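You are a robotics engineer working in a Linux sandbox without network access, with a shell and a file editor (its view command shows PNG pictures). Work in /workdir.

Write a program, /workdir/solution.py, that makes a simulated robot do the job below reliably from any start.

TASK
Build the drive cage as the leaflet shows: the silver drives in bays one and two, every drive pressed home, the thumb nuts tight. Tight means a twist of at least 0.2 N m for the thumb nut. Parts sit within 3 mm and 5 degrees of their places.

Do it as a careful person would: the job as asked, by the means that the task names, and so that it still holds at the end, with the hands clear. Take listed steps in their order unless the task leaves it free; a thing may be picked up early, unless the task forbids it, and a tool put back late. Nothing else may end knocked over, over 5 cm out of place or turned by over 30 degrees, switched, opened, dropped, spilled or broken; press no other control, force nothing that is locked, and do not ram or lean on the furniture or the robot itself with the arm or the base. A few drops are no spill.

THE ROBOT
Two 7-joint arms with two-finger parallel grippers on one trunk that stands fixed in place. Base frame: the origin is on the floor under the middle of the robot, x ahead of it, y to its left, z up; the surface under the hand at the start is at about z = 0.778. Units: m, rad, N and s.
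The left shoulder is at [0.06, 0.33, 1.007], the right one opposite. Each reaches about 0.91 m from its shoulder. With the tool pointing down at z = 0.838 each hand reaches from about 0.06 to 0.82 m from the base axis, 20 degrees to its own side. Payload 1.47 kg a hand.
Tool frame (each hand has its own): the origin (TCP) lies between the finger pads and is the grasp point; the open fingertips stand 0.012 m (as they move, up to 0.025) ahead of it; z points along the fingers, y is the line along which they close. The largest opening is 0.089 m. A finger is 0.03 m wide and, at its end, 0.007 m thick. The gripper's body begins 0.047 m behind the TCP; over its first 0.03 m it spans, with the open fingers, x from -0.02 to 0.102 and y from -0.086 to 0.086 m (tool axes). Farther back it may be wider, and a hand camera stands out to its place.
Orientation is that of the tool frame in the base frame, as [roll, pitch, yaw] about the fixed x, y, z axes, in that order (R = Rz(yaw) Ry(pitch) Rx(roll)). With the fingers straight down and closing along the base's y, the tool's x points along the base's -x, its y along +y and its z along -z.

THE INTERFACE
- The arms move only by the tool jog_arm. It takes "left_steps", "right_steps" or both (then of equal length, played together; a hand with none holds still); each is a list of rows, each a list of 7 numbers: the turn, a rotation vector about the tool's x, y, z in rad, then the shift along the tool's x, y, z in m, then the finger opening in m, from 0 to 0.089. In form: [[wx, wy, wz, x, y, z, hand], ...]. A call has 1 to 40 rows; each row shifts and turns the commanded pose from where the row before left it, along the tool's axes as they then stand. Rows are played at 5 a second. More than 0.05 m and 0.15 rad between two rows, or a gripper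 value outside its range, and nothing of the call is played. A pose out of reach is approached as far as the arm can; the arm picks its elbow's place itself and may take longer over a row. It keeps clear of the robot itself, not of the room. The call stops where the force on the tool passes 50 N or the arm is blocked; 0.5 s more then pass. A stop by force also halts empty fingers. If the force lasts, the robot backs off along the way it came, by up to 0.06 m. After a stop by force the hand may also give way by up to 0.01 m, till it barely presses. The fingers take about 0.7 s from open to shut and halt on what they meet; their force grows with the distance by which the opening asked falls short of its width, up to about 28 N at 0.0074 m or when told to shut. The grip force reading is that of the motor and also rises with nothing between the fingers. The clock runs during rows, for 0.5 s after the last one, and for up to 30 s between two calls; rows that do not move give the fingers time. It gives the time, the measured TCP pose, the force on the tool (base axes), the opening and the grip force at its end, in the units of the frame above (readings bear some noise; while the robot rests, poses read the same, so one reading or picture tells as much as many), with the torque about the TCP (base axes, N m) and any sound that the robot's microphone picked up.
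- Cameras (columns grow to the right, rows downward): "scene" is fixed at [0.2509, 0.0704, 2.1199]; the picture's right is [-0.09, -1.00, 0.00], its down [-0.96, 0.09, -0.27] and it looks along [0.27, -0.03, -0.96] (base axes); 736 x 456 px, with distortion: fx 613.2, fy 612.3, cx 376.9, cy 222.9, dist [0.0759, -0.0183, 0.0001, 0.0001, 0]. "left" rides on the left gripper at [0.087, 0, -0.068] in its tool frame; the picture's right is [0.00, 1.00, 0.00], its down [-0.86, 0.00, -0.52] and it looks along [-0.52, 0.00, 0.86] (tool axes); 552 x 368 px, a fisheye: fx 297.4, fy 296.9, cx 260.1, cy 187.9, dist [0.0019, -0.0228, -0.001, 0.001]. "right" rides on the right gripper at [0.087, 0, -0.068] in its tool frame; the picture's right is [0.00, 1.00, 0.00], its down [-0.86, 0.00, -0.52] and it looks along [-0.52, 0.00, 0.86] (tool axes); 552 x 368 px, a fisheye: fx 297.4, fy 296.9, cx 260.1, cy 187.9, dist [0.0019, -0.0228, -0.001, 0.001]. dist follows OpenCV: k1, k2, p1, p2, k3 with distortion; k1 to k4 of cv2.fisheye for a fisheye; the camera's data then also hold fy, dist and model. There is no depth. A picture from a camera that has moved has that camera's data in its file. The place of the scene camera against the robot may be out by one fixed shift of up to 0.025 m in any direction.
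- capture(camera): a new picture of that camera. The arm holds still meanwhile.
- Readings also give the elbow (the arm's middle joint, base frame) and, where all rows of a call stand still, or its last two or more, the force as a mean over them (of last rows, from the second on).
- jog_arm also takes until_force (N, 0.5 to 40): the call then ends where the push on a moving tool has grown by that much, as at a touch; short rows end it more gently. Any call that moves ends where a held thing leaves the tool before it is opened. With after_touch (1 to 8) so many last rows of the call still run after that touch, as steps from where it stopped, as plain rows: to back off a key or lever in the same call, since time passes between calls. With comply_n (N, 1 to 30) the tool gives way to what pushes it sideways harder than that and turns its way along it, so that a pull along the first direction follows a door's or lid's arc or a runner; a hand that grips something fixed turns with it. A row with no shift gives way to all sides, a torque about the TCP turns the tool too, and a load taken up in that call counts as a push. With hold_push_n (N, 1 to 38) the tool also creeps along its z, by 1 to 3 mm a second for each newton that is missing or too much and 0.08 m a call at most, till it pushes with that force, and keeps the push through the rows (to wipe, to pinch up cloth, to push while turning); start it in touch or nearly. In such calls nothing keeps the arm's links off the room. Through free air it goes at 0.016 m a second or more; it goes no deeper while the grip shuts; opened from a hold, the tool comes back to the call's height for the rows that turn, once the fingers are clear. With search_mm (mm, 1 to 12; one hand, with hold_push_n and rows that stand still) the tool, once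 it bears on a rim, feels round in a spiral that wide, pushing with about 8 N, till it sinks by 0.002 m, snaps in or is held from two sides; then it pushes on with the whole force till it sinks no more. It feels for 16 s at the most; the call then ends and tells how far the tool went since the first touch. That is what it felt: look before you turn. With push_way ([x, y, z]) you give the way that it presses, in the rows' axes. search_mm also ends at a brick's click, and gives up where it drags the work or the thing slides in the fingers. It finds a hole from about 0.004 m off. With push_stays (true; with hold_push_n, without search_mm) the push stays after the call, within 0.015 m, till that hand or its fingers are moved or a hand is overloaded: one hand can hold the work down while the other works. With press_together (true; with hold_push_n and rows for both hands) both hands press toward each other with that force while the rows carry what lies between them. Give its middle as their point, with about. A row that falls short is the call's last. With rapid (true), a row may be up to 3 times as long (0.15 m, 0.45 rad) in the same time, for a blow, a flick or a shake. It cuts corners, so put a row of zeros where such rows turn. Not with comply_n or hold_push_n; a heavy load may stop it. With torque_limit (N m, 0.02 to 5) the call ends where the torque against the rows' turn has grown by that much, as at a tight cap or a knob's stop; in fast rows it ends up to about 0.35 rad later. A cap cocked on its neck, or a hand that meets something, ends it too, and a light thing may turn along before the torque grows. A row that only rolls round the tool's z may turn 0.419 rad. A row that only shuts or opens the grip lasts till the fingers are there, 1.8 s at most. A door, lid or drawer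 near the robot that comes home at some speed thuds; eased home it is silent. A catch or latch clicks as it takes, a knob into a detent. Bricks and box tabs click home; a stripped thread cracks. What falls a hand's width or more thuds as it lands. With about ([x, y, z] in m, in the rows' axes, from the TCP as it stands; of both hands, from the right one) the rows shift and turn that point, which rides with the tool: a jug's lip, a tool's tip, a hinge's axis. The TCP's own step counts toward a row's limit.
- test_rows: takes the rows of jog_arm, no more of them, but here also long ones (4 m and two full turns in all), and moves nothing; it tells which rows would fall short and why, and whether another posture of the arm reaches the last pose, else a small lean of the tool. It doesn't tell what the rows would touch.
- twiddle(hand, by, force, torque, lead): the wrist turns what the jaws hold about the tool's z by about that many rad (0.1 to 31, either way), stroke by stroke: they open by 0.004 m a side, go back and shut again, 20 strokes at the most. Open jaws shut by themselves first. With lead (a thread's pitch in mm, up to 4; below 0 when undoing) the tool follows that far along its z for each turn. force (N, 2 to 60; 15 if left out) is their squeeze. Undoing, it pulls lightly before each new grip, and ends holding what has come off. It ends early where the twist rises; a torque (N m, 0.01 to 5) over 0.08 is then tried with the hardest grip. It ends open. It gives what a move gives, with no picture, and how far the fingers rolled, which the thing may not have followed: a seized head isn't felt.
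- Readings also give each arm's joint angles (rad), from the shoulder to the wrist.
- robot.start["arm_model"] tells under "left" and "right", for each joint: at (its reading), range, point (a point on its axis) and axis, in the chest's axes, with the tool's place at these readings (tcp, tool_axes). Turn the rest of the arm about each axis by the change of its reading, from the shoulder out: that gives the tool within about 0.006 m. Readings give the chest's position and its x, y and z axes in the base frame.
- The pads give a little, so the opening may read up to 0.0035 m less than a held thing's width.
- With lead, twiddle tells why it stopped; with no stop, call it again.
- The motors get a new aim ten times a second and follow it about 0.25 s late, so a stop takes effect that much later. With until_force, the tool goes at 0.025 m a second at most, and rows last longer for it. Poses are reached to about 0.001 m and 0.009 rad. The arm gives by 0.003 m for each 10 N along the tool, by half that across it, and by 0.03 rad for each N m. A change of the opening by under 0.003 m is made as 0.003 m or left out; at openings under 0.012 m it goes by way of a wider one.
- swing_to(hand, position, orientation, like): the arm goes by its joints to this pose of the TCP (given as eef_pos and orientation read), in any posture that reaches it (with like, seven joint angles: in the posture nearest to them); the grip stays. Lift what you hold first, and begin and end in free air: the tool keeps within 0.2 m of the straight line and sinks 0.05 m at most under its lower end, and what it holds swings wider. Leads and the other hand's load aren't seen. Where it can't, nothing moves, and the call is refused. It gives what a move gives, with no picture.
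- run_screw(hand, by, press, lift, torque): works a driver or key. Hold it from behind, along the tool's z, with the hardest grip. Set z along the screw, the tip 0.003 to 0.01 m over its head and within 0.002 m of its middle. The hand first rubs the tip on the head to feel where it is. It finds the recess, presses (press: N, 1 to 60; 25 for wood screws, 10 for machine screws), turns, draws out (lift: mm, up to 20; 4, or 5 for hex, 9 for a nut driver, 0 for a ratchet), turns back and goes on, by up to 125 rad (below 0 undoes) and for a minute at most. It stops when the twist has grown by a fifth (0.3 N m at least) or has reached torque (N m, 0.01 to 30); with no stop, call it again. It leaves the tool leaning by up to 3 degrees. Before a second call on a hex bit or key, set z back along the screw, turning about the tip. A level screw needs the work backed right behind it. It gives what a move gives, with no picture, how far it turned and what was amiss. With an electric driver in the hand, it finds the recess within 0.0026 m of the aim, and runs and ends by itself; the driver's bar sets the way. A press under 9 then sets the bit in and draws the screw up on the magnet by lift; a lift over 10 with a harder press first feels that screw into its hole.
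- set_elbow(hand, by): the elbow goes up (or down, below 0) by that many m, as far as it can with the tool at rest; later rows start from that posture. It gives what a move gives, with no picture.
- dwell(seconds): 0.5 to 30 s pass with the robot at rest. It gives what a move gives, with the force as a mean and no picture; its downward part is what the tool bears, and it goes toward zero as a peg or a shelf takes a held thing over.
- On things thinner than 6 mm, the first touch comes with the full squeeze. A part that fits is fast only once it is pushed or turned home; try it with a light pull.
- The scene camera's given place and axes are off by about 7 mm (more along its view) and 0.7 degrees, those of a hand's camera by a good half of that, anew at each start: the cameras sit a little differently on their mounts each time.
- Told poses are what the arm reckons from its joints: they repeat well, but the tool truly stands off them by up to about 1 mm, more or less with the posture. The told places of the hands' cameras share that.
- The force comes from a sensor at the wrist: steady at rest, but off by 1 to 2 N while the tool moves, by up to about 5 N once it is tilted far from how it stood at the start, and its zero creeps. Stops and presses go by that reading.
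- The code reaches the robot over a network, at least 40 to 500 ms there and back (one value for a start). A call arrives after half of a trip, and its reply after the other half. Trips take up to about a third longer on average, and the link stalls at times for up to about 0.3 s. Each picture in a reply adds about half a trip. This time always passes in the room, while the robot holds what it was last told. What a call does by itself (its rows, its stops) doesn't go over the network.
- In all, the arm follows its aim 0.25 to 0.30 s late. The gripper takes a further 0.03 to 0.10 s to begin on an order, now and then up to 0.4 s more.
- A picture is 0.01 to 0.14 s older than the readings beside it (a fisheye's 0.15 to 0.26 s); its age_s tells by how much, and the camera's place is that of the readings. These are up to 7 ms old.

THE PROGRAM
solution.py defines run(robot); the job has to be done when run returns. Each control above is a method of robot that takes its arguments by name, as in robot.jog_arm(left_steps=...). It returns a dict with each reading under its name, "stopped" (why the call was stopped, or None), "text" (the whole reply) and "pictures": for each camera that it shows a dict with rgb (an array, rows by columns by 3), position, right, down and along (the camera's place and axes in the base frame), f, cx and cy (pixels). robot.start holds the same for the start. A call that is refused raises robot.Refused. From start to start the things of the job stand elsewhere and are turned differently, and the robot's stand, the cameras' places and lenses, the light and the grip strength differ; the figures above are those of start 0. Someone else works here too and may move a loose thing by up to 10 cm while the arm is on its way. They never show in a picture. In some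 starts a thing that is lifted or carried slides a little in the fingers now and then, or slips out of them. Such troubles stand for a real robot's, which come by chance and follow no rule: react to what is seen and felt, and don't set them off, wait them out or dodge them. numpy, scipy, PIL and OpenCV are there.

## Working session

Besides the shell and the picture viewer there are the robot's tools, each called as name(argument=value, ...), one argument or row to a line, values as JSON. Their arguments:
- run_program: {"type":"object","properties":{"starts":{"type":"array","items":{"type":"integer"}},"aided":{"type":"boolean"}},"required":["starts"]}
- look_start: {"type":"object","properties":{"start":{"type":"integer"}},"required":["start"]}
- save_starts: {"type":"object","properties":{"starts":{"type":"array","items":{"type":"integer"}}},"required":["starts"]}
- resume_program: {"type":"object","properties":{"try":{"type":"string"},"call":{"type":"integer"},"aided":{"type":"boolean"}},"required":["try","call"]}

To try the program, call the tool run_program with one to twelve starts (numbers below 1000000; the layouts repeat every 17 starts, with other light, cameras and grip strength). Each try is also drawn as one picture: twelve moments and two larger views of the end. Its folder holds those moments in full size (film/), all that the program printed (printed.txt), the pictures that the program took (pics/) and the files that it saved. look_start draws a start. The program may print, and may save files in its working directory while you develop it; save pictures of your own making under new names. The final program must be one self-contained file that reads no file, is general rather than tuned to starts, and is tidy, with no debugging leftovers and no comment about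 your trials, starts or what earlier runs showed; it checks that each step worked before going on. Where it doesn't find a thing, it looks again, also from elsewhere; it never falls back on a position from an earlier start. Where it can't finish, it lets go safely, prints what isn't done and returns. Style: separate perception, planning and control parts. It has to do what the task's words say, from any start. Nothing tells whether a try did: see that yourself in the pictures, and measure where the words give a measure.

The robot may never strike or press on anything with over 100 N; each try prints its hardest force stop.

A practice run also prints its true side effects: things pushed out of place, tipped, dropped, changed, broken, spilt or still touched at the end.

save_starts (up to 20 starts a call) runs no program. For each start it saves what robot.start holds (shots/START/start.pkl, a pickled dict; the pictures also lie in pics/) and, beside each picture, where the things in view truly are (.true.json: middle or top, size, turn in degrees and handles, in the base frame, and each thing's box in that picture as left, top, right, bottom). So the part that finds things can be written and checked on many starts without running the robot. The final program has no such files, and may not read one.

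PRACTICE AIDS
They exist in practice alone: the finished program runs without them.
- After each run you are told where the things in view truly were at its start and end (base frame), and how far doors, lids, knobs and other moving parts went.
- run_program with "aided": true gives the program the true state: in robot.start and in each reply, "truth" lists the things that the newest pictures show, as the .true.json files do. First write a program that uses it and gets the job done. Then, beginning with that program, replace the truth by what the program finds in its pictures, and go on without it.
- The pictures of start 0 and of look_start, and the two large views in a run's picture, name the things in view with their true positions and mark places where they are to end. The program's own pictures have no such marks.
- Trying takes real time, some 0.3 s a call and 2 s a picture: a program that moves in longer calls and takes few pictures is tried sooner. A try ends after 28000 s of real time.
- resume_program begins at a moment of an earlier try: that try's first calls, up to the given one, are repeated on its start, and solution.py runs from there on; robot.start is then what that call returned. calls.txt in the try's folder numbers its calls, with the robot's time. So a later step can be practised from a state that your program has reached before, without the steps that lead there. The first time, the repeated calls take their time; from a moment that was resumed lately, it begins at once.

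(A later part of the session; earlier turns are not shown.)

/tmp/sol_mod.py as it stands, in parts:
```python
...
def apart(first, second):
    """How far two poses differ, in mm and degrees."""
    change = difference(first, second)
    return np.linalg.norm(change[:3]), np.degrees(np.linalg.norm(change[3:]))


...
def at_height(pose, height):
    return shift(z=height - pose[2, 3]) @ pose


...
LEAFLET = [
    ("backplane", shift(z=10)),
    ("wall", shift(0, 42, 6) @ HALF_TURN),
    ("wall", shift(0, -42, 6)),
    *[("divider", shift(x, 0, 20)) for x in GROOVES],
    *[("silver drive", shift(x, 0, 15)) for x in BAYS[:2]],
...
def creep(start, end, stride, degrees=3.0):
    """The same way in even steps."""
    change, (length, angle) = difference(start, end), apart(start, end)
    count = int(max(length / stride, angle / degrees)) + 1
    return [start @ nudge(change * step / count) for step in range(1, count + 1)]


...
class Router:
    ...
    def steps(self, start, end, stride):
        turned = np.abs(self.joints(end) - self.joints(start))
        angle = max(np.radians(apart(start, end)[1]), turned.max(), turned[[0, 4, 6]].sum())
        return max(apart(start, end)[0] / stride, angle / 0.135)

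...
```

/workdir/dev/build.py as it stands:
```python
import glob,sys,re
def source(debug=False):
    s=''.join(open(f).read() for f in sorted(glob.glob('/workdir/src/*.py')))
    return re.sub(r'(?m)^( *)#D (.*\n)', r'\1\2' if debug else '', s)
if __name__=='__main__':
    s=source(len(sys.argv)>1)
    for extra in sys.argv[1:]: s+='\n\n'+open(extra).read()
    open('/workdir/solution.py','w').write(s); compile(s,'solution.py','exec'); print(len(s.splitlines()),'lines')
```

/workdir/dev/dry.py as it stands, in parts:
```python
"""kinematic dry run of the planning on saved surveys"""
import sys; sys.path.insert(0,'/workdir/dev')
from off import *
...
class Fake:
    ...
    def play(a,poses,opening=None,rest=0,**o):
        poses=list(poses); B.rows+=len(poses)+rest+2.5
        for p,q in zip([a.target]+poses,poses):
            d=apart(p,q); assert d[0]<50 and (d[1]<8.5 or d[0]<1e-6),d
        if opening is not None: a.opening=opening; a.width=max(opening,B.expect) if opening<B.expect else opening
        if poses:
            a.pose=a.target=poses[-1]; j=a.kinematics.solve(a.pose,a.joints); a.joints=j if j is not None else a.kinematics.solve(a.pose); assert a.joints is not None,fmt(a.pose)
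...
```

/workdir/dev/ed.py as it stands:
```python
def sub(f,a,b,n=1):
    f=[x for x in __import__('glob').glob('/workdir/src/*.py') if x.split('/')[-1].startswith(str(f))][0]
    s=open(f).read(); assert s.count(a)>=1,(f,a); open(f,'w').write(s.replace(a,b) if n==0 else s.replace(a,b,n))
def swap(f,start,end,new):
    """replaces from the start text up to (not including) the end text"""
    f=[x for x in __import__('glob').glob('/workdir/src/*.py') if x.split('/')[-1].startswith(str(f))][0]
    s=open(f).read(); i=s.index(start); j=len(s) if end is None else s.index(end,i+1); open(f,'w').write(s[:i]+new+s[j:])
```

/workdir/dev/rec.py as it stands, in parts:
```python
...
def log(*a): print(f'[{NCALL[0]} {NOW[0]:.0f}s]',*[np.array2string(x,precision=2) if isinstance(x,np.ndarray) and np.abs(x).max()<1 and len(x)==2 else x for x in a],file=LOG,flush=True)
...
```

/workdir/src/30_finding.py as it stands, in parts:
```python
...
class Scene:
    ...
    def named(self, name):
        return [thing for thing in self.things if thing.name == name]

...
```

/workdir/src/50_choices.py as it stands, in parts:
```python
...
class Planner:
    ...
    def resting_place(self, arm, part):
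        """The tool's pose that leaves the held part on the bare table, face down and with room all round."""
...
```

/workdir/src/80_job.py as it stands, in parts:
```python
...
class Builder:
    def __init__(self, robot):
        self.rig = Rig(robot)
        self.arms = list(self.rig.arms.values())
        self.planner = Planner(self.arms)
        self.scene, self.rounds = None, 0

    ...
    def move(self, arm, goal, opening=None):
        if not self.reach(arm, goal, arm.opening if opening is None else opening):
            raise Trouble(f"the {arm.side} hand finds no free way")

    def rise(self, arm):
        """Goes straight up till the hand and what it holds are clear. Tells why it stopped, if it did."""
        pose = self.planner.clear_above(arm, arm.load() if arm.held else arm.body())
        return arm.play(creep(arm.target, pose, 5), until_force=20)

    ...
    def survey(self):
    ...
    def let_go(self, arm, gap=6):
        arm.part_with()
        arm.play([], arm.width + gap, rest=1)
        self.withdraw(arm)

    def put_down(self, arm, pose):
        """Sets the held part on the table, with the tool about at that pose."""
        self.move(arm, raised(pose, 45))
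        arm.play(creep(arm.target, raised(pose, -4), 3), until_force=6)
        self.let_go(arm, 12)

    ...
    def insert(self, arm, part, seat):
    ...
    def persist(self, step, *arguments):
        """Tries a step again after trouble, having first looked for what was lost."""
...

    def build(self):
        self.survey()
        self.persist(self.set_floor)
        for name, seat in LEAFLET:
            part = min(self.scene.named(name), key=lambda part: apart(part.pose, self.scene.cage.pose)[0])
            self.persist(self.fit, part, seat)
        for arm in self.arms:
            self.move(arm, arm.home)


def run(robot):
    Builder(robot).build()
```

```bash
cd /workdir; cat src/00_geometry.py src/40_planning.py
```

```text
"""Builds the five-bay drive cage with two arms and their hand cameras.

Lengths are in mm, with z measured from the table top; poses are 4 x 4 matrices.
The parts of this file: geometry, models, perception, planning, control, the job.
"""
import contextlib
import itertools
from collections import Counter

import cv2
import numpy as np
from scipy.spatial.transform import Rotation

TABLE_HEIGHT = 778.0
X, Y, Z = np.eye(3)


class Trouble(Exception):
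    """A step could not be done, or did not work."""


class Lost(Trouble):
    """A thing is not where it was thought to be."""

    def __init__(self, thing, how):
        super().__init__(f"the {thing.name} {how}")
        self.thing = thing


# ----------------------------------------------------------------------------
# Geometry
# ----------------------------------------------------------------------------

def make_pose(rotation=np.eye(3), position=(0, 0, 0)):
    pose = np.eye(4)
    pose[:3, :3], pose[:3, 3] = rotation, position
    return pose


def shift(x=0.0, y=0.0, z=0.0):
    return make_pose(position=(x, y, z))


def rotation_of(vector):
    return cv2.Rodrigues(np.array(vector, float))[0]


def turn(axis, degrees):
    return make_pose(rotation_of(axis * np.radians(degrees)))


def nudge(change):
    """The pose given by three shifts and a rotation vector."""
    return make_pose(rotation_of(change[3:]), change[:3])


def inverse(pose):
    return make_pose(pose[:3, :3].T, -pose[:3, 3] @ pose[:3, :3])


def apply(pose, points):
    return np.asarray(points) @ pose[:3, :3].T + pose[:3, 3]


def unit(vectors):
    return vectors / np.maximum(np.linalg.norm(vectors, axis=-1, keepdims=True), 1e-9)


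def difference(start, end):
    """The shift and rotation vector that lead from one pose to another, in the first one's axes."""
    step = inverse(start) @ end
    return np.r_[step[:3, 3], Rotation.from_matrix(step[:3, :3]).as_rotvec()]


def apart(first, second):
    """How far two poses differ, in mm and degrees."""
    change = difference(first, second)
    return np.linalg.norm(change[:3]), np.degrees(np.linalg.norm(change[3:]))


def yaw_of(pose):
    return np.degrees(np.arctan2(pose[1, 0], pose[0, 0]))


def tilt_of(pose):
    return np.degrees(np.arccos(np.clip(pose[2, 2], -1, 1)))


def at_height(pose, height):
    return shift(z=height - pose[2, 3]) @ pose


def raised(pose, height):
    return shift(z=height) @ pose


def drawn_back(pose, distance):
    return pose @ shift(z=-distance)


def spins(step, span=360):
    """Turns about the vertical, so many degrees apart."""
    return [turn(Z, yaw) for yaw in np.arange(0, span, step)]


def tool_pose(position, heading=0.0):
    """Fingers down, and the camera side toward the heading."""
    return shift(*position) @ turn(Z, heading) @ turn(X, 180)


class Boxes:
    """A set of boxes, each with a pose and three half sizes."""

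    CORNERS = np.array(list(itertools.product((-1, 1), repeat=3)))

    def __init__(self, poses=(), halves=()):
        self.poses = np.reshape(poses, (-1, 4, 4))
        self.halves = np.reshape(halves, (-1, 3))

    @staticmethod
    def spanning(*spans):
        """Boxes along the axes, each given as its x, y and z ranges."""
        spans = np.sort(np.array(spans, float), axis=2)
        return Boxes([shift(*middle) for middle in spans.mean(2)], np.diff(spans, axis=2) / 2)

    def __add__(self, other):
        return Boxes(np.r_[self.poses, other.poses], np.r_[self.halves, other.halves])

    def moved(self, poses):
        """The boxes at one pose, or at each of several."""
        poses = np.reshape(poses, (-1, 1, 4, 4))
        return Boxes(poses @ self.poses, np.tile(self.halves, (len(poses), 1)))

    def grown(self, margin):
        return Boxes(self.poses, np.maximum(self.halves + margin, 0.05))

    def corners(self):
        local = self.halves[:, None] * self.CORNERS
        return local @ self.poses[:, :3, :3].transpose(0, 2, 1) + self.poses[:, None, :3, 3]

    def local(self, points):
        """The points in each box's frame, as boxes by axes by points."""
        return self.poses[:, :3, :3].transpose(0, 2, 1) @ (np.reshape(points, (-1, 3)).T - self.poses[:, :3, 3:])

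    def distances(self, points):
        """From each box to each point."""
        return np.linalg.norm(np.maximum(np.abs(self.local(points)) - self.halves[..., None], 0), axis=1)

    def hide(self, eye, points):
        """Which of the points lie behind a box as seen from the eye."""
        start = self.local(eye)
        way = self.local(points) - start
        way[np.abs(way) < 1e-9] = 1e-9
        middle, reach = -start / way, self.halves[..., None] / np.abs(way)
        enter, leave = (middle - reach).max(1), (middle + reach).min(1)
        return ((enter < leave) & (enter > 0) & (enter < 1)).any(0)

    def gap(self, other, enough=40.0):
        """The clearance to other boxes by separating axes; below zero they overlap."""
        theirs, mine = np.nonzero(other.distances(self.poses[:, :3, 3]) < np.linalg.norm(self.halves, axis=1) + enough)
        if not len(mine):
            return enough
        first = self.poses[mine, :3, :3].transpose(0, 2, 1)
        second = other.poses[theirs, :3, :3].transpose(0, 2, 1)
        crossed = np.cross(first[:, :, None], second[:, None]).reshape(-1, 9, 3)
        axes = np.concatenate([first, second, unit(crossed + 1e-6 * first[:, :1])], axis=1)
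        extents = np.concatenate([first * self.halves[mine, :, None],
                                  second * other.halves[theirs, :, None]], axis=1)
        between = other.poses[theirs, :3, 3:] - self.poses[mine, :3, 3:]
        gaps = np.abs(axes @ between)[..., 0] - np.abs(axes @ extents.transpose(0, 2, 1)).sum(2)
        return min(enough, gaps.max(1).min())


# ----------------------------------------------------------------------------
# Planning: reach, clearance and routes
# ----------------------------------------------------------------------------

class Kinematics:
    """An arm's joints, from the model that the robot gives, solved with the elbow upright."""

    MOVING = [0, 1, 3, 4, 5, 6]

    def __init__(self, start, side):
        model = start["arm_model"][side]
        chest = np.array(start["chest position"]) * 1000 - TABLE_HEIGHT * Z
        self.zero, self.limits = np.array(model["at"]), np.array(model["range"])
        self.points, self.axes = np.array(model["point"]) * 1000 + chest, unit(np.array(model["axis"]))
        rotation = Rotation.from_matrix(np.array(model["tool_axes"]).T).as_matrix()
        self.tool = make_pose(rotation, np.array(model["tcp"]) * 1000 + chest)

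    def forward(self, joints):
        """The tool's pose, and a point and the direction of each joint's axis."""
        rotation, offset, points, axes = np.eye(3), np.zeros(3), [], []
        for point, axis, angle in zip(self.points, self.axes, joints - self.zero):
            points.append(rotation @ point + offset)
            axes.append(rotation @ axis)
            rotation = rotation @ rotation_of(axis * angle)
            offset = points[-1] - rotation @ point
        return make_pose(rotation, offset) @ self.tool, np.array(points), np.array(axes)

    def guess(self, pose):
        wrist = pose[:3, 3] - 247 * pose[:3, 2] - self.points[0]
        bend = np.interp(np.linalg.norm(wrist), (300, 550, 720), (2.7, 1.9, 0.8))
        lean = 1.6 - np.arcsin(unit(wrist)[2]) - 0.54 * bend
        joints = np.array([np.arctan2(wrist[1], wrist[0]) * np.sign(self.axes[0, 2]), lean, 0, bend, 0, 1.2, 0])
        for index, goal, moved in ((4, -pose[:3, 2], lambda tool: -tool[:3, 2]),
                                   (5, -pose[:3, 2], lambda tool: -tool[:3, 2]),
                                   (6, pose[:3, 0], lambda tool: tool[:3, 0])):
            tool, _, axes = self.forward(joints)
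            now, wanted = np.cross(axes[index], moved(tool)), np.cross(axes[index], goal)
            joints[index] += np.arctan2(np.cross(now, wanted) @ axes[index], now @ wanted)
        return joints

    def solve(self, pose, near=None):
        """The joints for a pose, or None where it lies out of easy reach."""
        joints = self.guess(pose) if near is None else near * [1, 1, 0, 1, 1, 1, 1]
        for _ in range(30):
            tool, points, axes = self.forward(joints)
            error = np.r_[pose[:3, 3] - tool[:3, 3], 300 * cv2.Rodrigues(pose[:3, :3] @ tool[:3, :3].T)[0][:, 0]]
            if np.linalg.norm(error) < 0.5:
                if near is None:
                    joints[[4, 6]] = (joints[[4, 6]] + np.pi) % (2 * np.pi) - np.pi
                return joints if self.ease(joints) > 0 else None
            slopes = np.c_[np.cross(axes, tool[:3, 3] - points), 300 * axes][self.MOVING]
            step = np.linalg.solve(slopes @ slopes.T + 30 * np.eye(6), slopes @ error)
            joints[self.MOVING] += step * min(1, 0.5 / np.abs(step).max())
        return None

    def ease(self, joints):
        """How far the joints are from their limits, a straight elbow and a straight wrist, in rad."""
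        return min((joints - self.limits[:, 0]).min() - 0.1, (self.limits[:, 1] - joints).min() - 0.1,
                   1.9 - abs(joints[0]), joints[3] - 0.65, joints[5] - 0.2, 2.6 - joints[5])

    def elbow_lean(self, joints):
        """How far the elbow stands beside the upright plane through the shoulder and the wrist."""
        points = self.forward(joints)[1]
        return abs((points[3] - points[1]) @ unit(np.cross(Z, points[5] - points[1])))

    def links(self, joints):
        """Boxes round the upper arm, the forearm and the wrist."""
        points = self.forward(joints)[1]
        poses, halves = [], []
        for start, end, radius in ((points[1], points[3], 60), (points[3], points[5], 50), (points[5], points[6], 42)):
            along = unit(end - start)
            across = unit(np.cross(along, Z + 1e-3 * X))
            poses.append(make_pose(np.c_[along, across, np.cross(along, across)], (start + end) / 2))
            halves.append((np.linalg.norm(end - start) / 2 + 0.8 * radius, radius, radius))
        return Boxes(poses, halves)


def eased(count):
    """Fractions of a way that is begun and ended slowly."""
    steps = np.arange(1, count + 1) / count
    return steps * steps * (3 - 2 * steps)


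def glide(start, end, stride=30.0):
    """Poses along the straight way from one pose to another, the first left out."""
    change, (length, angle) = difference(start, end), apart(start, end)
    return [start @ nudge(change * part) for part in eased(int(1.5 * max(length / stride, angle / 7)) + 1)]


def creep(start, end, stride, degrees=3.0):
    """The same way in even steps."""
    change, (length, angle) = difference(start, end), apart(start, end)
    count = int(max(length / stride, angle / degrees)) + 1
    return [start @ nudge(change * step / count) for step in range(1, count + 1)]


def aim(camera, target, distance, azimuth, elevation, spin=0.0):
    """The tool pose from which the camera has the target in the middle of its picture, turned by spin."""
    eye = shift(*target) @ turn(Z, azimuth - 90) @ turn(X, elevation + 90) @ turn(Z, spin)
    return drawn_back(eye, distance) @ inverse(camera.pose)


class Space:
    """The room that one arm has, with a body on its wrist, between the obstacles."""

    def __init__(self, kinematics, body, obstacles, margin=8.0):
        self.kinematics, self.body, self.obstacles, self.margin = kinematics, body, obstacles, margin

    def gap(self, poses):
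        return self.body.moved(poses).gap(self.obstacles, self.margin + 1)

    def joints(self, pose, near=None):
        """The joints for a pose, or None if the arm does not reach it or has no room there."""
        joints = self.kinematics.solve(pose, near)
        if joints is None or self.kinematics.links(joints).gap(self.obstacles, 11) < 10:
            return None
        return joints

    def admits(self, *poses):
        """The joints at the first of some neighbouring poses, if the arm and body have room at all of them."""
        joints = self.joints(poses[0]) if self.gap(poses) >= self.margin else None
        if joints is None or any(self.joints(pose, joints) is None for pose in poses[1:]):
            return None
        return joints


class Router:
    """Finds a way between two poses: out from the first, across at some height, and in to the second.

    A load is kept low and away from other things, so that little comes of it if it falls.
    """

    SIDESTEPS = [shift()] + [shift(*spin[:3, 0] * length) for spin in spins(45) for length in (100, 170)]

    def __init__(self, space, load=None, things=None):
        self.space, self.load, self.things = space, load, things
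        self.solved, self.checked = {}, {}

    def joints(self, pose):
        if pose.tobytes() not in self.solved:
            self.solved[pose.tobytes()] = self.space.kinematics.solve(pose)
        return self.solved[pose.tobytes()]

    def between(self, start, end, fractions):
        """Poses on the straight line, turning the way that the joints can."""
        first, change = self.joints(start), self.joints(end) - self.joints(start)
        if apart(start, end)[1] < 30 and np.abs(change).max() < 2:
            return [start @ nudge(difference(start, end) * part) for part in fractions]
        ends = [self.space.kinematics.forward(first + change * part)[0] for part in (0, 1)]
        errors = [difference(tool, pose) * [0, 0, 0, 1, 1, 1] for tool, pose in zip(ends, (start, end))]
        return [make_pose(self.space.kinematics.forward(first + change * part)[0][:3, :3],
                          start[:3, 3] + (end - start)[:3, 3] * part)
                @ nudge(errors[0] + (errors[1] - errors[0]) * part) for part in fractions]

    def steps(self, start, end, stride):
        turned = np.abs(self.joints(end) - self.joints(start))
        angle = max(np.radians(apart(start, end)[1]), turned.max(), turned[[0, 4, 6]].sum())
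        return max(apart(start, end)[0] / stride, angle / 0.135)

    def is_free(self, start, end):
        key = start.tobytes() + end.tobytes()
        if key not in self.checked:
            self.checked[key] = self.joints(start) is not None and self.joints(end) is not None and self.has_room(start, end)
        return self.checked[key]

    def has_room(self, start, end):
        poses = self.between(start, end, np.linspace(0, 1, int(self.steps(start, end, 14)) + 2))
        needed = min([self.space.margin] + [gap - 0.5 for pose, gap in self.ends if pose is start or pose is end])
        if self.space.gap(poses) < needed:
            return False
        joints = self.joints(start)
        for pose in poses[3::3] + poses[-1:]:
            joints = self.space.joints(pose, joints)
            if joints is None:
                return False
        return np.abs(joints - self.joints(end)).max() < 0.5

    def cost(self, way):
        if self.load is None:
            return np.linalg.norm(np.diff([pose[:3, 3] for pose in way], axis=0), axis=1).sum() + 15 * len(way)
        points = np.array([apply(pose, self.load) for pose in way])
        lengths = np.linalg.norm(np.diff(points, axis=0), axis=1)
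        along = points[:-1, None] + np.diff(points, axis=0)[:, None] * (np.arange(8)[:, None] + 0.5) / 8
        nearest = self.things.distances(along * [1, 1, 0] + 5 * Z).min(0).reshape(-1, 8)
        risks = 1 + along[..., 2] / 60 + 5 * np.clip(1 - nearest / 80, 0, 1)
        return lengths @ risks.mean(1) + 40 * len(way)

    def ways(self, start, goal):
        highs = max(start[2, 3], goal[2, 3]) + np.array([0, 50, 90, 130, 180])
        yield [start, goal]
        for low, high in [*zip(highs, highs), *itertools.product([start[2, 3]], highs)]:
            first, last = at_height(start, low), at_height(goal, high)
            for out, back in itertools.product(self.SIDESTEPS, repeat=2):
                way = [start, first, out @ first, back @ at_height(goal, low), back @ last, last, goal]
                kept = [pose for before, pose in zip(way, way[1:-1])
                        if np.abs(pose - before).max() > 1e-6 and np.abs(pose - goal).max() > 1e-6]
                yield [start, *kept, goal]

    def plain_way(self, start, goal):
        if self.load is None and self.is_free(start, goal):
            return [start, goal]
        for way in sorted(self.ways(start, goal), key=self.cost):
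            legs = list(zip(way, way[1:]))
            if all(self.is_free(*leg) for leg in [legs[0], *legs[::-1]]):
                return way
        return None

    def branch(self, tree, toward, length):
        """Adds to a tree of ways a free leg toward a pose, no longer than so many steps. Gives the new way, if any."""
        way = min(tree, key=lambda way: self.steps(way[-1], toward, 14))
        share = length / max(self.steps(way[-1], toward, 14), length)
        pose = toward if share == 1 else self.between(way[-1], toward, [share])[0]
        if not self.is_free(way[-1], pose) or self.space.gap(pose) < self.space.margin:
            return None
        tree.append(way + [pose])
        return tree[-1]

    def winding_way(self, start, goal):
        """Grows trees of free legs from both ends, toward poses drawn by lot, till they meet."""
        lots, trees = np.random.default_rng(0), [[[start]], [[goal]]]
        for _ in range(1500):
            trees.reverse()
            near = trees[0][lots.integers(len(trees[0]))][-1]
            toward = shift(*lots.normal((-30, 0, 50), 90)) @ near @ nudge(lots.normal(0, (0, 0, 0, 0.3, 0.3, 0.8)))
            out = self.joints(toward) is not None and self.branch(trees[0], toward, 8)
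            back = out and self.branch(trees[1], out[-1], 8)
            while back and back[-1] is not out[-1]:
                back = self.branch(trees[1], out[-1], 8)
            if back:
                way = out + back[-2::-1]
                return self.shortened(way if way[0] is start else way[::-1])
        return None

    def shortened(self, way):
        if len(way) < 3:
            return way
        last = next((index for index in range(len(way) - 1, 1, -1) if self.is_free(way[0], way[index])), 1)
        return way[:1] + self.shortened(way[last:])

    def route(self, start, joints, goal, stride):
        """The poses to play, or None if no way is free."""
        self.solved[start.tobytes()] = joints
        self.ends = [(pose, self.space.gap(pose)) for pose in (start, goal)]
        if self.joints(goal) is None or self.space.joints(goal) is None or self.ends[1][1] < 0:
            return None
        way = self.plain_way(start, goal) or self.winding_way(start, goal)
        if way is None:
            return None
        poses = [start]
        for first, last in zip(way, way[1:]):
            for pose in self.between(first, last, eased(int(1.5 * self.steps(first, last, stride)) + 2)):
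                poses += creep(poses[-1], pose, 48, 8.3)
        return poses[1:]
```

```bash
cd /workdir; sed -n 150,282p src/10_models.py
```

```text
    shape = Shape(5.0)
    shape.block((-7.4, 7.4), (-35, 35), (0, 100))
    shape.mark((0, -14, 100), 5 * X, 15.2 * Y, Z)
    shape.mark((7.4, 0, 50), 28 * Y, 42 * Z, X)
    return shape


def cover_shape():
    shape = Shape()
    shape.plate(76, 52, 3, corner=5)
    shape.block((-34.3, 34.3), (-5.8, 5.8), (18, 27.3))
    for x in (-30.2, 30.2):
        shape.block((x - 4.1, x + 4.1), (-5.8, 5.8), (3, 18), hidden=(0, 1))
    for x, y in RODS:
        shape.hole((x, y, 1.5), 2.75, Z, 3)
    for x, y, (z, face) in itertools.product(BAYS, (-24, 24), ((0, -Z), (3, Z))):
        shape.mark((x, y, z), 3.75 * X, 9.5 * Y, face, corner=3)
    return shape


def nut_shape():
    shape = Shape()
    shape.post(0, 0, 3, 14, 12.6)
    shape.ring((0, 0, 14), 12.5, Z, rim=True)
    shape.ring((0, 0, 3), 12.5, -Z, rim=True)
    shape.hole((0, 0, 7), 2.7, Z, 14)
    return shape


def rack_shape(length, width, height):
    shape = Shape(8.0)
    shape.block((-length / 2, length / 2), (-width / 2, width / 2), (0, height))
    return shape


def stand_shape():
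    """The block under the backplane, which hides it: room is left all round for where it may be."""
    shape = Shape()
    shape.hull = Boxes.spanning(((-48, 48), (-26, 26), (0, 10)))
    return shape


def leaflet_shape():
    board = Shape(12.0)
    board.block((-210, 210), (0, 3), (0, 297))
    return Shape().joined(board, turn(X, -30))


def fingertip(opening):
    """How far the fingertips stand ahead of the tool's origin."""
    return np.sqrt(54 ** 2 - (opening / 2 - 9) ** 2) - 29


def finger_shape(opening):
    """The edges of the open finger pads that stand out against the table."""
    shape, tip = Shape(2.5), fingertip(opening)
    for side in (-1, 1):
        inner, outer = side * opening / 2, side * (opening / 2 + 6.8)
        shape.line((-12, inner, tip), (12, inner, tip), X)
        shape.line((-15, inner, tip - 3), (-15, inner, tip - 28), X)
        shape.line((14.5, inner + 2 * side, tip - 0.3), (14.5, outer - side, tip - 0.3), X)
        shape.line((15, outer, tip - 2), (15, outer, tip - 12), X)
    return shape


def hand_boxes(opening):
    """The gripper with its camera and wrist, in the tool frame."""
    tip, knuckle = fingertip(opening), np.interp(opening, (0, 20, 50, 89), (50, 61, 74, 86))
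    spans = [((-24, 31), (-50, 50), (-80, -45)), ((-38, 38), (-50, 50), (-150, -70)),
             ((-58, -33), (-25, 25), (-122, -78)), ((74, 111), (-16, 16), (-104, -60)),
             ((37, 90), (-16, 16), (-135, -85)), ((-42, 42), (-42, 42), (-295, -150))]
    for side in (-1, 1):
        inner = side * opening / 2
        spans += [((-15, 15), (inner, inner + 7 * side), (tip - 7, tip)),
                  ((-15, 15), (inner, inner + 12 * side), (tip - 40, tip - 7)),
                  ((-15, 15), (inner, inner + 24 * side), (tip - 60, tip - 36)),
                  ((-13, 13), (inner, side * knuckle), (-85, tip - 52))]
    return Boxes.spanning(*spans)


HALF_TURN = turn(Z, 180)


class Grip:
    """Where the tool sits on a part, and how thick the part is between the fingers."""

    def __init__(self, pose, width, play=12, shallow=False):
        self.pose, self.width, self.shallow = pose, width, shallow
        self.opening = min(width + play, 89)


class Kind:
    """A sort of part: its shape, the turns that leave it the same, and how it is held and fitted.

    Heights are those of its underside over the table: at entry it first meets the cage, and
    once down to engaged it is guided. It is pressed home at a point on its top, with a force in N.
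    """

    def __init__(self, shape, symmetries, grip, entry=0, engaged=0, press=None, force=0, leans=(0, -15, 15, -28, 28)):
        self.shape, self.symmetries, self.grip, self.leans = shape, symmetries, grip, leans
        self.entry, self.engaged, self.press, self.force = entry, engaged, press, force


DRIVE = Kind(drive_shape(), spins(360), Grip(tool_pose((0, 0, 105), 90), 14.8), 116, 90, (0, 0, 100), 30)
KINDS = {
    "floor": Kind(floor_shape(), spins(360), None),
    "backplane": Kind(backplane_shape(), spins(360), Grip(tool_pose((0, -8, 29), 90), 3.2), 16, 14, (0, -2, 10), 18),
    "wall": Kind(wall_shape(), spins(360), Grip(tool_pose((0, 2.7, 88)), 7.2), 130, 110, (0, 1.4, 110), 8),
    "divider": Kind(divider_shape(), spins(180), Grip(tool_pose((0, 0, 84), 90), 2.9), 116, 88, (0, 0, 80), 5),
    "silver drive": DRIVE,
    "black drive": DRIVE,
    "cover": Kind(cover_shape(), spins(180), Grip(tool_pose((0, 0, 31)), 11.5), 130, 125, (0, 0, 29.5), 10),
    "nut": Kind(nut_shape(), spins(30), Grip(tool_pose((0, 0, 27)), 25), 130, 127),
}

# The leaflet's steps: each part with its place in the frame of the cage's floor.
LEAFLET = [
    ("backplane", shift(z=10)),
    ("wall", shift(0, 42, 6) @ HALF_TURN),
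    ("wall", shift(0, -42, 6)),
    *[("divider", shift(x, 0, 20)) for x in GROOVES],
    *[("silver drive", shift(x, 0, 15)) for x in BAYS[:2]],
    *[("black drive", shift(x, 0, 15)) for x in BAYS[2:]],
    ("cover", shift(z=116)),
    *[("nut", shift(x, y, 119)) for x, y in RODS],
]

# The racks: their sizes, and what stands in their slots.
RACKS = {
    "wall rack": ((166, 88, 24), "wall", [shift(0, -26, 4), shift(0, 26, 4) @ HALF_TURN]),
    "divider rack": ((212, 94, 24), "divider", [shift(36 * slot - 90, 0, 4) for slot in range(6)]),
    "drive rack": ((226, 92, 29), "black drive", [shift(46 * slot - 92, 0, 4) for slot in range(5)]),
}
```

```bash
cd /workdir; cat src/20_perception.py; cat dev/ed.py
```

```text
# ----------------------------------------------------------------------------
# Perception: fitting the models' edges to pictures of the hand cameras
# ----------------------------------------------------------------------------

FIXED = np.zeros(6)
FLAT = np.array([10, 10, 0, 0, 0, 0.2])
FREE = np.array([10, 10, 10, 0.2, 0.2, 0.2])
ARM_ERROR = np.array([0.3, 0.3, 0.3, 0.001, 0.001, 0.001])
MOUNT_ERROR = np.array([4, 4, 4, 0.008, 0.008, 0.008])


class Thing:
    """A shape at a pose: in the base frame, or in the tool frame of the hand that holds it."""

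    def __init__(self, name, shape, pose, holder=None):
        self.name, self.shape, self.pose, self.holder = name, shape, pose, holder

    def at(self, pose):
        return Thing(self.name, self.shape, pose, self.holder)

    def hull(self):
        return self.shape.hull.moved(self.pose)

    def pose_in(self, view):
        return self.pose if self.holder is None else view.tools[self.holder] @ self.pose


def picture_pose(picture):
    axes = np.array([picture["right"], picture["down"], picture["along"]]).T
    position = np.array(picture["position"]) * 1000 - TABLE_HEIGHT * Z
    return make_pose(Rotation.from_matrix(axes).as_matrix(), position)


class Camera:
    """A fisheye camera on a hand. Its pose is the mount in the tool frame: as told, till it is calibrated."""

    def __init__(self, side, picture, tool):
        self.side = side
        self.focal = np.array([picture["f"], picture["fy"]])
        self.centre = np.array([picture["cx"], picture["cy"]])
        self.distortion = np.r_[1, picture["dist"]][::-1]
        self.size = np.array(picture["rgb"].shape[1::-1])
        self.pose = inverse(tool) @ picture_pose(picture)
        pixels = np.stack(np.meshgrid(*(np.arange(n) for n in self.size)), -1)
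        offsets = (pixels - self.centre) / self.focal
        angles = np.linspace(0, 1.3, 200)
        angle = np.interp(np.linalg.norm(offsets, axis=2), self.bent(angles), angles)[..., None]
        rays = np.concatenate([unit(offsets) * np.sin(angle), np.cos(angle)], axis=2)
        self.coarse_rays = rays[2::4, 2::4]
        self.pixel_axes = [unit(np.gradient(rays, axis=axis)).astype(np.float32) for axis in (1, 0)]

    def bent(self, angle):
        return angle * np.polyval(self.distortion, angle * angle)

    def project(self, points):
        radius = np.hypot(points[..., 0], points[..., 1]) + 1e-9
        scale = self.bent(np.minimum(np.arctan2(radius, points[..., 2]), 1.3)) / radius
        return points[..., :2] * scale[..., None] * self.focal + self.centre

    def shows(self, pixels, border=4):
        column, row = np.moveaxis(pixels, -1, 0)
        width, height = self.size - 1 - border
        inside = (column >= border) & (row >= border) & (column <= width) & (row <= height)
        return inside & ((column - self.centre[0]) ** 2 + (row - self.centre[1]) ** 2 < self.focal[0] ** 2)


def sample(image, pixels):
    rows = np.asarray(pixels, np.float32).reshape(len(pixels), -1, 2)
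    values = cv2.remap(image, rows, None, cv2.INTER_LINEAR, borderMode=cv2.BORDER_REPLICATE)
    return values.reshape(np.shape(pixels)[:-1] + image.shape[2:])


def pairs_of(first, second):
    """The six distinct products of a symmetric form in two vectors."""
    i, j = [0, 1, 2, 0, 0, 1], [0, 1, 2, 1, 2, 2]
    return first[..., i] * second[..., j]


class View:
    """A picture with where the hands were. Its pose is that of the hand that took it."""

    def __init__(self, camera, picture, tools, hands):
        self.camera, self.hands = camera, hands
        self.pose, self.other_tools = tools[camera.side], dict(tools)
        self.image = cv2.GaussianBlur((picture["rgb"].astype(np.float32) / 255) ** 0.75, (0, 0), 0.7)
        across, down = (cv2.Sobel(self.image, -1, dx, 1 - dx) / 8 for dx in (1, 0))
        self.tensor = np.stack([(across * across).sum(2), (across * down).sum(2), (down * down).sum(2)], 2)
        self.noise = 6 * np.median(self.tensor[..., 0] + self.tensor[..., 2]) + 2e-5

    @property
    def tools(self):
        return {**self.other_tools, self.camera.side: self.pose}

    @property
    def eye(self):
        return self.pose @ self.camera.pose

    def project(self, points):
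        return self.camera.project(apply(inverse(self.eye), points))

    def screens(self, things):
        """The boxes that may hide something in this view."""
        return sum((thing.shape.boxes.moved(thing.pose_in(self)) for thing in things), self.hands).grown(1.0)

    def visible(self, thing, screens):
        pose, eye = thing.pose_in(self), self.eye[:3, 3]
        points, _, seen = thing.shape.outline(pose, eye)
        seen &= self.camera.shows(self.project(points))
        if not len(thing.shape.boxes.poses):
            return seen
        screens = screens + thing.shape.boxes.moved(pose).grown(-0.3)
        seen[seen] = ~screens.hide(eye, points[seen] + 0.8 * unit(eye - points[seen]))
        return seen

    def clear_of_hands(self):
        rays = self.camera.coarse_rays
        hidden = self.hands.grown(2.0).hide(self.eye[:3, 3], apply(self.eye, 400 * rays))
        mask = (~hidden).reshape(rays.shape[:2]).astype(np.uint8)
        return cv2.resize(mask, tuple(self.camera.size.tolist()), interpolation=cv2.INTER_NEAREST) > 0

    def unexplained(self, known):
        """The pixels that lie on no edge of a known thing."""
        mask = np.ones(self.image.shape[:2], np.uint8)
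        for _, thing, seen in sightings([self], known, ()):
            points, tangents, _ = thing.shape.outline(thing.pose_in(self), self.eye[:3, 3])
            ends = points[seen, None] + np.array([[-3], [3]]) * tangents[seen, None]
            cv2.polylines(mask, self.project(ends).round().astype(np.int32), False, 0, 3)
        return mask

    def edge_field(self, blur, known=()):
        """Per pixel, a quadratic form that tells how well a direction in space fits the edge there."""
        xx, xy, yy = np.moveaxis(self.tensor, 2, 0)
        share = self.unexplained(known) / (cv2.dilate(xx + yy, np.ones((5, 5))) + self.noise)
        gain = np.hypot(1, blur / 0.8)
        cosine, sine = (gain * cv2.GaussianBlur(part * share, (0, 0), blur)[..., None] for part in (xx - yy, 2 * xy))
        limit = np.maximum(1, np.hypot(cosine, sine))
        right, down = (axes @ self.eye[:3, :3].T.astype(np.float32) for axes in self.camera.pixel_axes)
        form = (cosine * (pairs_of(down, down) - pairs_of(right, right))
                - sine * (pairs_of(right, down) + pairs_of(down, right)))
        return (form / limit * np.float32([1, 1, 1, 2, 2, 2])).astype(np.float32)

    def match(self, points, tangents, reach):
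        """Looks for the edge nearest to each sample, within so many pixels.

        Gives its offset in pixels, its strength from 0 to 1, and how the sample's own
        offset grows with a shift in space.
        """
        sideways = unit(np.cross(points - self.eye[:3, 3], tangents))
        pixel, ahead, beside = self.project(points + 0.1 * np.array([0 * points, tangents, sideways]))
        along = unit(ahead - pixel)
        normal = along[:, ::-1] * [1, -1]
        steps = np.arange(-np.ceil(2 * reach) - 1, np.ceil(2 * reach) + 2) / 2
        profile = pixel[:, None] + steps[:, None] * normal[:, None]
        tensor = sum(sample(self.tensor, profile + k * along[:, None]) for k in (-1.2, 0, 1.2)) / 3
        nx, ny = normal.T[..., None]
        energy = tensor[..., 0] * nx * nx + 2 * tensor[..., 1] * nx * ny + tensor[..., 2] * ny * ny
        clean = np.maximum(energy - 2 * (tensor[..., 0] + tensor[..., 2] - energy), 0)[:, 1:-1]
        size = np.sqrt(np.maximum(energy, 0))
        before, middle, after = size[:, :-2], size[:, 1:-1], size[:, 2:]
        strength = clean / (clean + self.noise) * ((middle >= before) & (middle > after))
        merit = strength * middle ** 0.3 * np.exp(-(steps[1:-1] / reach) ** 2)
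        best = np.arange(len(points)), merit.argmax(1)
        fraction = (after - before)[best] / np.maximum(2 * (2 * middle - before - after)[best], 1e-9)
        offset = steps[1:-1][best[1]] + np.clip(fraction, -0.5, 0.5) / 2
        return offset, strength[best], sideways * ((beside - pixel) * normal).sum(1, keepdims=True) / 0.1


def sightings(views, things, others):
    """For each view and thing, the edge samples that nothing hides."""
    found = []
    for view, thing in itertools.product(views, things):
        seen = view.visible(thing, view.screens(t for t in (*things, *others) if t is not thing))
        if seen.any():
            found.append((view, thing, seen))
    return found


def measure(view, thing, seen, reach):
    points, tangents, _ = thing.shape.outline(thing.pose_in(view), view.eye[:3, 3])
    return (points[seen], *view.match(points[seen], tangents[seen], reach))


def refine(views, freedoms, others=(), reaches=(5, 4, 3, 2, 2)):
    """Moves things, and views and cameras too if listed, till the edges agree with the pictures.

    freedoms gives for each how far it may be from its present pose, along and about its own axes.
    """
    things = [item for item in freedoms if isinstance(item, Thing)]
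    columns = {item: 6 * index + np.arange(6) for index, item in enumerate(freedoms)}
    starts = {item: item.pose for item in freedoms}
    stiffness = 1 / np.maximum(np.concatenate(list(freedoms.values())), 1e-6) ** 2
    for index, reach in enumerate(reaches):
        if index % 3 == 0:
            seen_samples = sightings(views, things, others)
        matrix = np.diag(stiffness)
        vector = stiffness * np.concatenate([difference(item.pose, starts[item]) for item in freedoms])
        for view, thing, seen in seen_samples:
            points, offset, strength, gradient = measure(view, thing, seen, reach)
            frames = [(thing, thing.pose_in(view), 1), (view.camera, view.eye, -1)]
            if thing.holder != view.camera.side:
                frames.append((view, view.pose, -1))
            frames = [frame for frame in frames if frame[0] in columns]
            slopes = []
            for _, pose, sign in frames:
                local = sign * gradient @ pose[:3, :3]
                slopes += [local, np.cross(apply(inverse(pose), points), local)]
            slopes = np.hstack(slopes)
            weights = strength / (1 + (offset / (0.3 * reach)) ** 2)
            used = np.concatenate([columns[frame[0]] for frame in frames])
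            matrix[np.ix_(used, used)] += slopes.T * weights @ slopes
            vector[used] += slopes.T @ (weights * offset)
        change = np.linalg.solve(matrix, vector)
        for item in freedoms:
            item.pose = item.pose @ nudge(change[columns[item]])


def support(views, thing, others=(), doubt=3):
    """The share of a thing's visible edges that the pictures bear out, with so many more counted as not seen."""
    scores = [np.zeros(0)]
    for view, _, seen in sightings(views, [thing], others):
        _, offset, strength, _ = measure(view, thing, seen, 2)
        scores.append(strength * np.exp(-(offset / 1.2) ** 2))
    scores = np.concatenate(scores)
    #D thing.count=len(scores)
    return scores.sum() / (len(scores) + doubt)


class EdgeGrid:
    """The edges that several views agree on, gathered in cells over a part of the table."""

    def __init__(self, views, low, high, step=3.0, known=()):
        self.views, self.step, self.layers = views, step, {}
        self.cells = np.stack(np.meshgrid(*(np.arange(a, b, step) for a, b in zip(low, high)), indexing="ij"), -1)
        self.fields = []
        for view in views:
            pixels_per_mm = view.camera.focal[0] / np.clip(1.15 * view.eye[2, 3], 150, 400)
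            self.fields.append((view.edge_field(0.55 * step * pixels_per_mm, known), view.clear_of_hands()))

    def layer(self, index):
        if index not in self.layers:
            points = np.insert(self.cells.reshape(-1, 2), 2, index * self.step, axis=1)
            total, count = np.zeros((len(points), 6), np.float32), np.zeros((len(points), 1), np.float32)
            for view, (field, clear) in zip(self.views, self.fields):
                pixels = view.project(points)
                shown = np.flatnonzero(view.camera.shows(pixels))
                columns, rows = pixels[shown].round().astype(int).T
                free = clear[rows, columns]
                total[shown[free]] += field[rows[free], columns[free]]
                count[shown[free]] += 1
            self.layers[index] = np.ascontiguousarray((total / (count + 0.5)).T)
        return self.layers[index]

    def scores(self, shape, pose):
        """How well the shape fits in each cell, with the pose's rotation and height."""
        seen = 0
        for way in itertools.product((-150, 150), (-150, 150), (300,)):
            points, tangents, facing = shape.outline(pose, pose[:3, 3] + way)
            seen = seen + facing / 4
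        used = np.flatnonzero(seen * (points[:, 2] > -1.5))
        used = used[np.linspace(0, len(used) - 1, min(len(used), 130)).astype(int)]
        cells = (points[used] / self.step).round().astype(int)
        forms = (pairs_of(tangents[used], tangents[used]) * seen[used, None]).astype(np.float32)
        size, border = self.cells.shape[:2], np.abs(cells[:, :2]).max()
        total = np.zeros(np.add(size, 2 * border), np.float32)
        for (i, j, k), form in zip(cells, forms):
            total[border - i:border - i + size[0], border - j:border - j + size[1]] += (form @ self.layer(k)).reshape(size)
        return total[border:border + size[0], border:border + size[1]] / seen[used].sum()

    def candidates(self, shape, poses, peaks):
        """Places for the poses, the best fitting first and no two of them alike."""
        ranked, given = [], []
        for pose in poses:
            scores = self.scores(shape, pose)
            for _ in range(peaks):
                i, j = np.unravel_index(scores.argmax(), scores.shape)
                ranked.append((scores[i, j], shift(*self.cells[i, j]) @ pose))
                scores[max(i - 3, 0):i + 4, max(j - 3, 0):j + 4] = -1
        for _, pose in sorted(ranked, key=lambda entry: -entry[0]):
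            if not any((np.array(apart(pose, other)) < (8, 13)).all() for other in given):
                given.append(pose)
                yield pose


def best_fit(views, thing, poses, others, freedom=FLAT, doubt=3):
    """Refines the thing from each of the poses, and gives the best supported result with its support."""
    results = []
    for pose in poses:
        trial = thing.at(pose)
        refine(views, {trial: freedom}, others, (6, 4, 3, 2))
        if thing.holder or trial.hull().corners()[..., 2].min() > -4:
            results.append((trial.pose, support(views, trial, others, doubt)))
    return max(results, key=lambda result: result[1], default=(thing.pose, 0.0))


def calibrate_on_fingers(views, opening):
    """Finds roughly where a camera sits on its hand, from the open fingers in its pictures."""
    camera = views[0].camera
    fingers = Thing("fingers", finger_shape(opening), np.eye(4), camera.side)
    points, tangents, _ = fingers.shape.outline(np.eye(4), camera.pose[:3, 3])
    shifts = np.array(list(itertools.product(np.arange(-18, 18.1, 1.5), repeat=3)))
    pixels = camera.project(apply(inverse(camera.pose), points - shifts[:, None]))
    columns, rows = np.moveaxis(np.clip(pixels.round(), 0, camera.size - 1).astype(int), 2, 0)
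    scores = 0
    for view in views:
        turned = tangents @ view.pose[:3, :3].T
        scores = scores + (view.edge_field(2.0)[rows, columns] * pairs_of(turned, turned)).sum((1, 2))
    camera.pose = shift(*shifts[np.argmax(scores)]) @ camera.pose
    refine(views, {fingers: FIXED, camera: MOUNT_ERROR * [1, 1, 1, 0.1, 0.1, 0.1]})
    return fingers
def sub(f,a,b,n=1):
    f=[x for x in __import__('glob').glob('/workdir/src/*.py') if x.split('/')[-1].startswith(str(f))][0]
    s=open(f).read(); assert s.count(a)>=1,(f,a); open(f,'w').write(s.replace(a,b) if n==0 else s.replace(a,b,n))
def swap(f,start,end,new):
    """replaces from the start text up to (not including) the end text"""
    f=[x for x in __import__('glob').glob('/workdir/src/*.py') if x.split('/')[-1].startswith(str(f))][0]
    s=open(f).read(); i=s.index(start); j=len(s) if end is None else s.index(end,i+1); open(f,'w').write(s[:i]+new+s[j:])
```

```bash
cd /workdir; cp -r src /tmp/src_v3; cat > /tmp/e.py <<'EOF'
import sys; sys.path.insert(0,'/workdir/dev')
from ed import *
swap(80,'    def build(self):',None,'''    def build(self):
        self.survey()
        self.persist(self.set_floor)
        while self.steps:
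            name, seat = self.steps[0]
            part = min(self.scene.named(name), key=lambda part: apart(part.pose, self.scene.cage.pose)[0])
            self.persist(self.fit, part, seat)
            del self.steps[0]

    def retire(self):
        """Sets down whatever is still held, on the bare table if it can, and takes the hands clear."""
        for arm in self.arms:
            with contextlib.suppress(Trouble):
                if arm.held is not None:
                    self.put_down(arm, self.planner.resting_place(arm, arm.held))
            with contextlib.suppress(Trouble):
                if arm.held is not None:
                    arm.play(creep(arm.target, at_height(arm.target, 10), 4), until_force=5)
                    self.let_go(arm)
        for arm in self.arms:
            with contextlib.suppress(Trouble):
                self.rise(arm)
                self.move(arm, arm.home)


def run(robot):
    builder = Builder(robot)
    try:
        builder.build()
        print("The cage is built, with its drives pressed home and its nuts tight.")
    except Exception as error:
        #D import traceback; log('GAVE UP',traceback.format_exc())
        left = Counter(name for name, _ in builder.steps)
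        print(f"Stopping: {error}. Not fitted: " + ", ".join(f"{name} ({count})" for name, count in left.items()) + ".")
    builder.retire()
''')
sub(80,"self.scene, self.rounds = None, 0","self.scene, self.steps, self.rounds = None, list(LEAFLET), 0")
EOF
python3 /tmp/e.py; python3 dev/build.py dev/rec.py; cat dev/dry.py | head -60
```

```text
2159 lines
"""kinematic dry run of the planning on saved surveys"""
import sys; sys.path.insert(0,'/workdir/dev')
from off import *
import sol_mod as M
M._time=time
class Fake:
    class Refused(Exception): pass
    def __init__(s,n): s.start=start_of(n)
def builder(run,things=None):
    n=int(run.split('start')[1]); B=Builder(Fake(n)); C=cams(n); B.rows=0; B.expect=0
    B.scene=B.planner.scene=Scene(things or saved_things(run))
    for a in B.arms:
        a.camera=C[a.side]; a.pose=a.target=a.home; a.joints=a.kinematics.solve(a.home); a.width=a.opening=60
    def play(a,poses,opening=None,rest=0,**o):
        poses=list(poses); B.rows+=len(poses)+rest+2.5
        for p,q in zip([a.target]+poses,poses):
            d=apart(p,q); assert d[0]<50 and (d[1]<8.5 or d[0]<1e-6),d
        if opening is not None: a.opening=opening; a.width=max(opening,B.expect) if opening<B.expect else opening
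        if poses:
            a.pose=a.target=poses[-1]; j=a.kinematics.solve(a.pose,a.joints); a.joints=j if j is not None else a.kinematics.solve(a.pose); assert a.joints is not None,fmt(a.pose)
    Arm.play=play; Arm.look=lambda a:type('V',(),dict(tools={m.side:m.pose for m in B.arms}))
    Scene.confirm=Scene.measure_held=lambda *a:True
    def fis(s,v,part,seat): part.pose=s.cage.pose@seat; return 0
    Scene.find_in_guides=fis
    grasp=Builder.grasp
    def tk(part,pick): B.expect=pick.grip.width; grasp(B,part,pick); B.expect=25 if part.name=='nut' else B.expect
    B.grasp=tk
    Arm.swing=lambda *a:0; Rig.call=lambda *a,**k:0; Arm.roll=lambda *a,**k:True; Arm.twiddle=lambda *a,**k:True
    def pr(part,seat):
        try: Builder.press(B,part,seat)
        except Lost: pass
    B.press=pr; B.survey=lambda:0
    return B
if __name__=='__main__':
    verbose=len(sys.argv)>2
    for run in sorted(glob.glob('runs/02[45]_start'+sys.argv[1])):
        L=[]; M.log=print if verbose else lambda *a:L.append(a)
        B=builder(run); t=time.time()
        try: B.build(); r='ok'
        except Exception as e:
            import traceback; r=str(e)+str([a for a in L if a[0]=='PART'][-1:])+traceback.format_exc().splitlines()[-4]
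        print(run,r,'%.0f s cpu'%(time.time()-t),'%.0f s robot'%(B.rows/5),[a[1:] for a in L if a[0]=='SITE'],''.join(a[2][0] for a in L if a[0]=='PART'),sum('in the way' in a[0] for a in L),[a[1] for a in L if a[0]=='TROUBLE'][:3])
```

```bash
cd /workdir; nproc; time python3 dev/dry.py '1*' 2>&1 | tail -20
```

```text
2
runs/024_start1 ok 22 s cpu 873 s robot [('(381.3,-0.8,0.0) yaw -97.8 tilt 0.0', '->', '(381.3,-0.8,0.0) yaw -97.8 tilt 0.0')] lrrlllllllllllrrlrr 0 []
runs/025_start11 ok 23 s cpu 922 s robot [('(393.5,-64.6,0.0) yaw 176.7 tilt 0.0', '->', '(330.0,0.0,0.0) yaw -90.0 tilt 0.0')] rrrlllllllllllrrrrr 0 []
runs/025_start13 ok 22 s cpu 894 s robot [('(375.4,-50.1,-0.0) yaw -60.1 tilt 0.0', '->', '(420.0,-15.0,0.0) yaw -90.0 tilt 0.0')] lrrlllllllllllrlrrr 0 []
runs/025_start14 ok 23 s cpu 940 s robot [('(543.5,28.3,-0.0) yaw 107.6 tilt 0.0', '->', '(360.0,30.0,0.0) yaw -90.0 tilt 0.0')] rrrlllllllllllrrrrr 0 []
real	1m31.298s
user	1m31.197s
sys	0m0.068s
```

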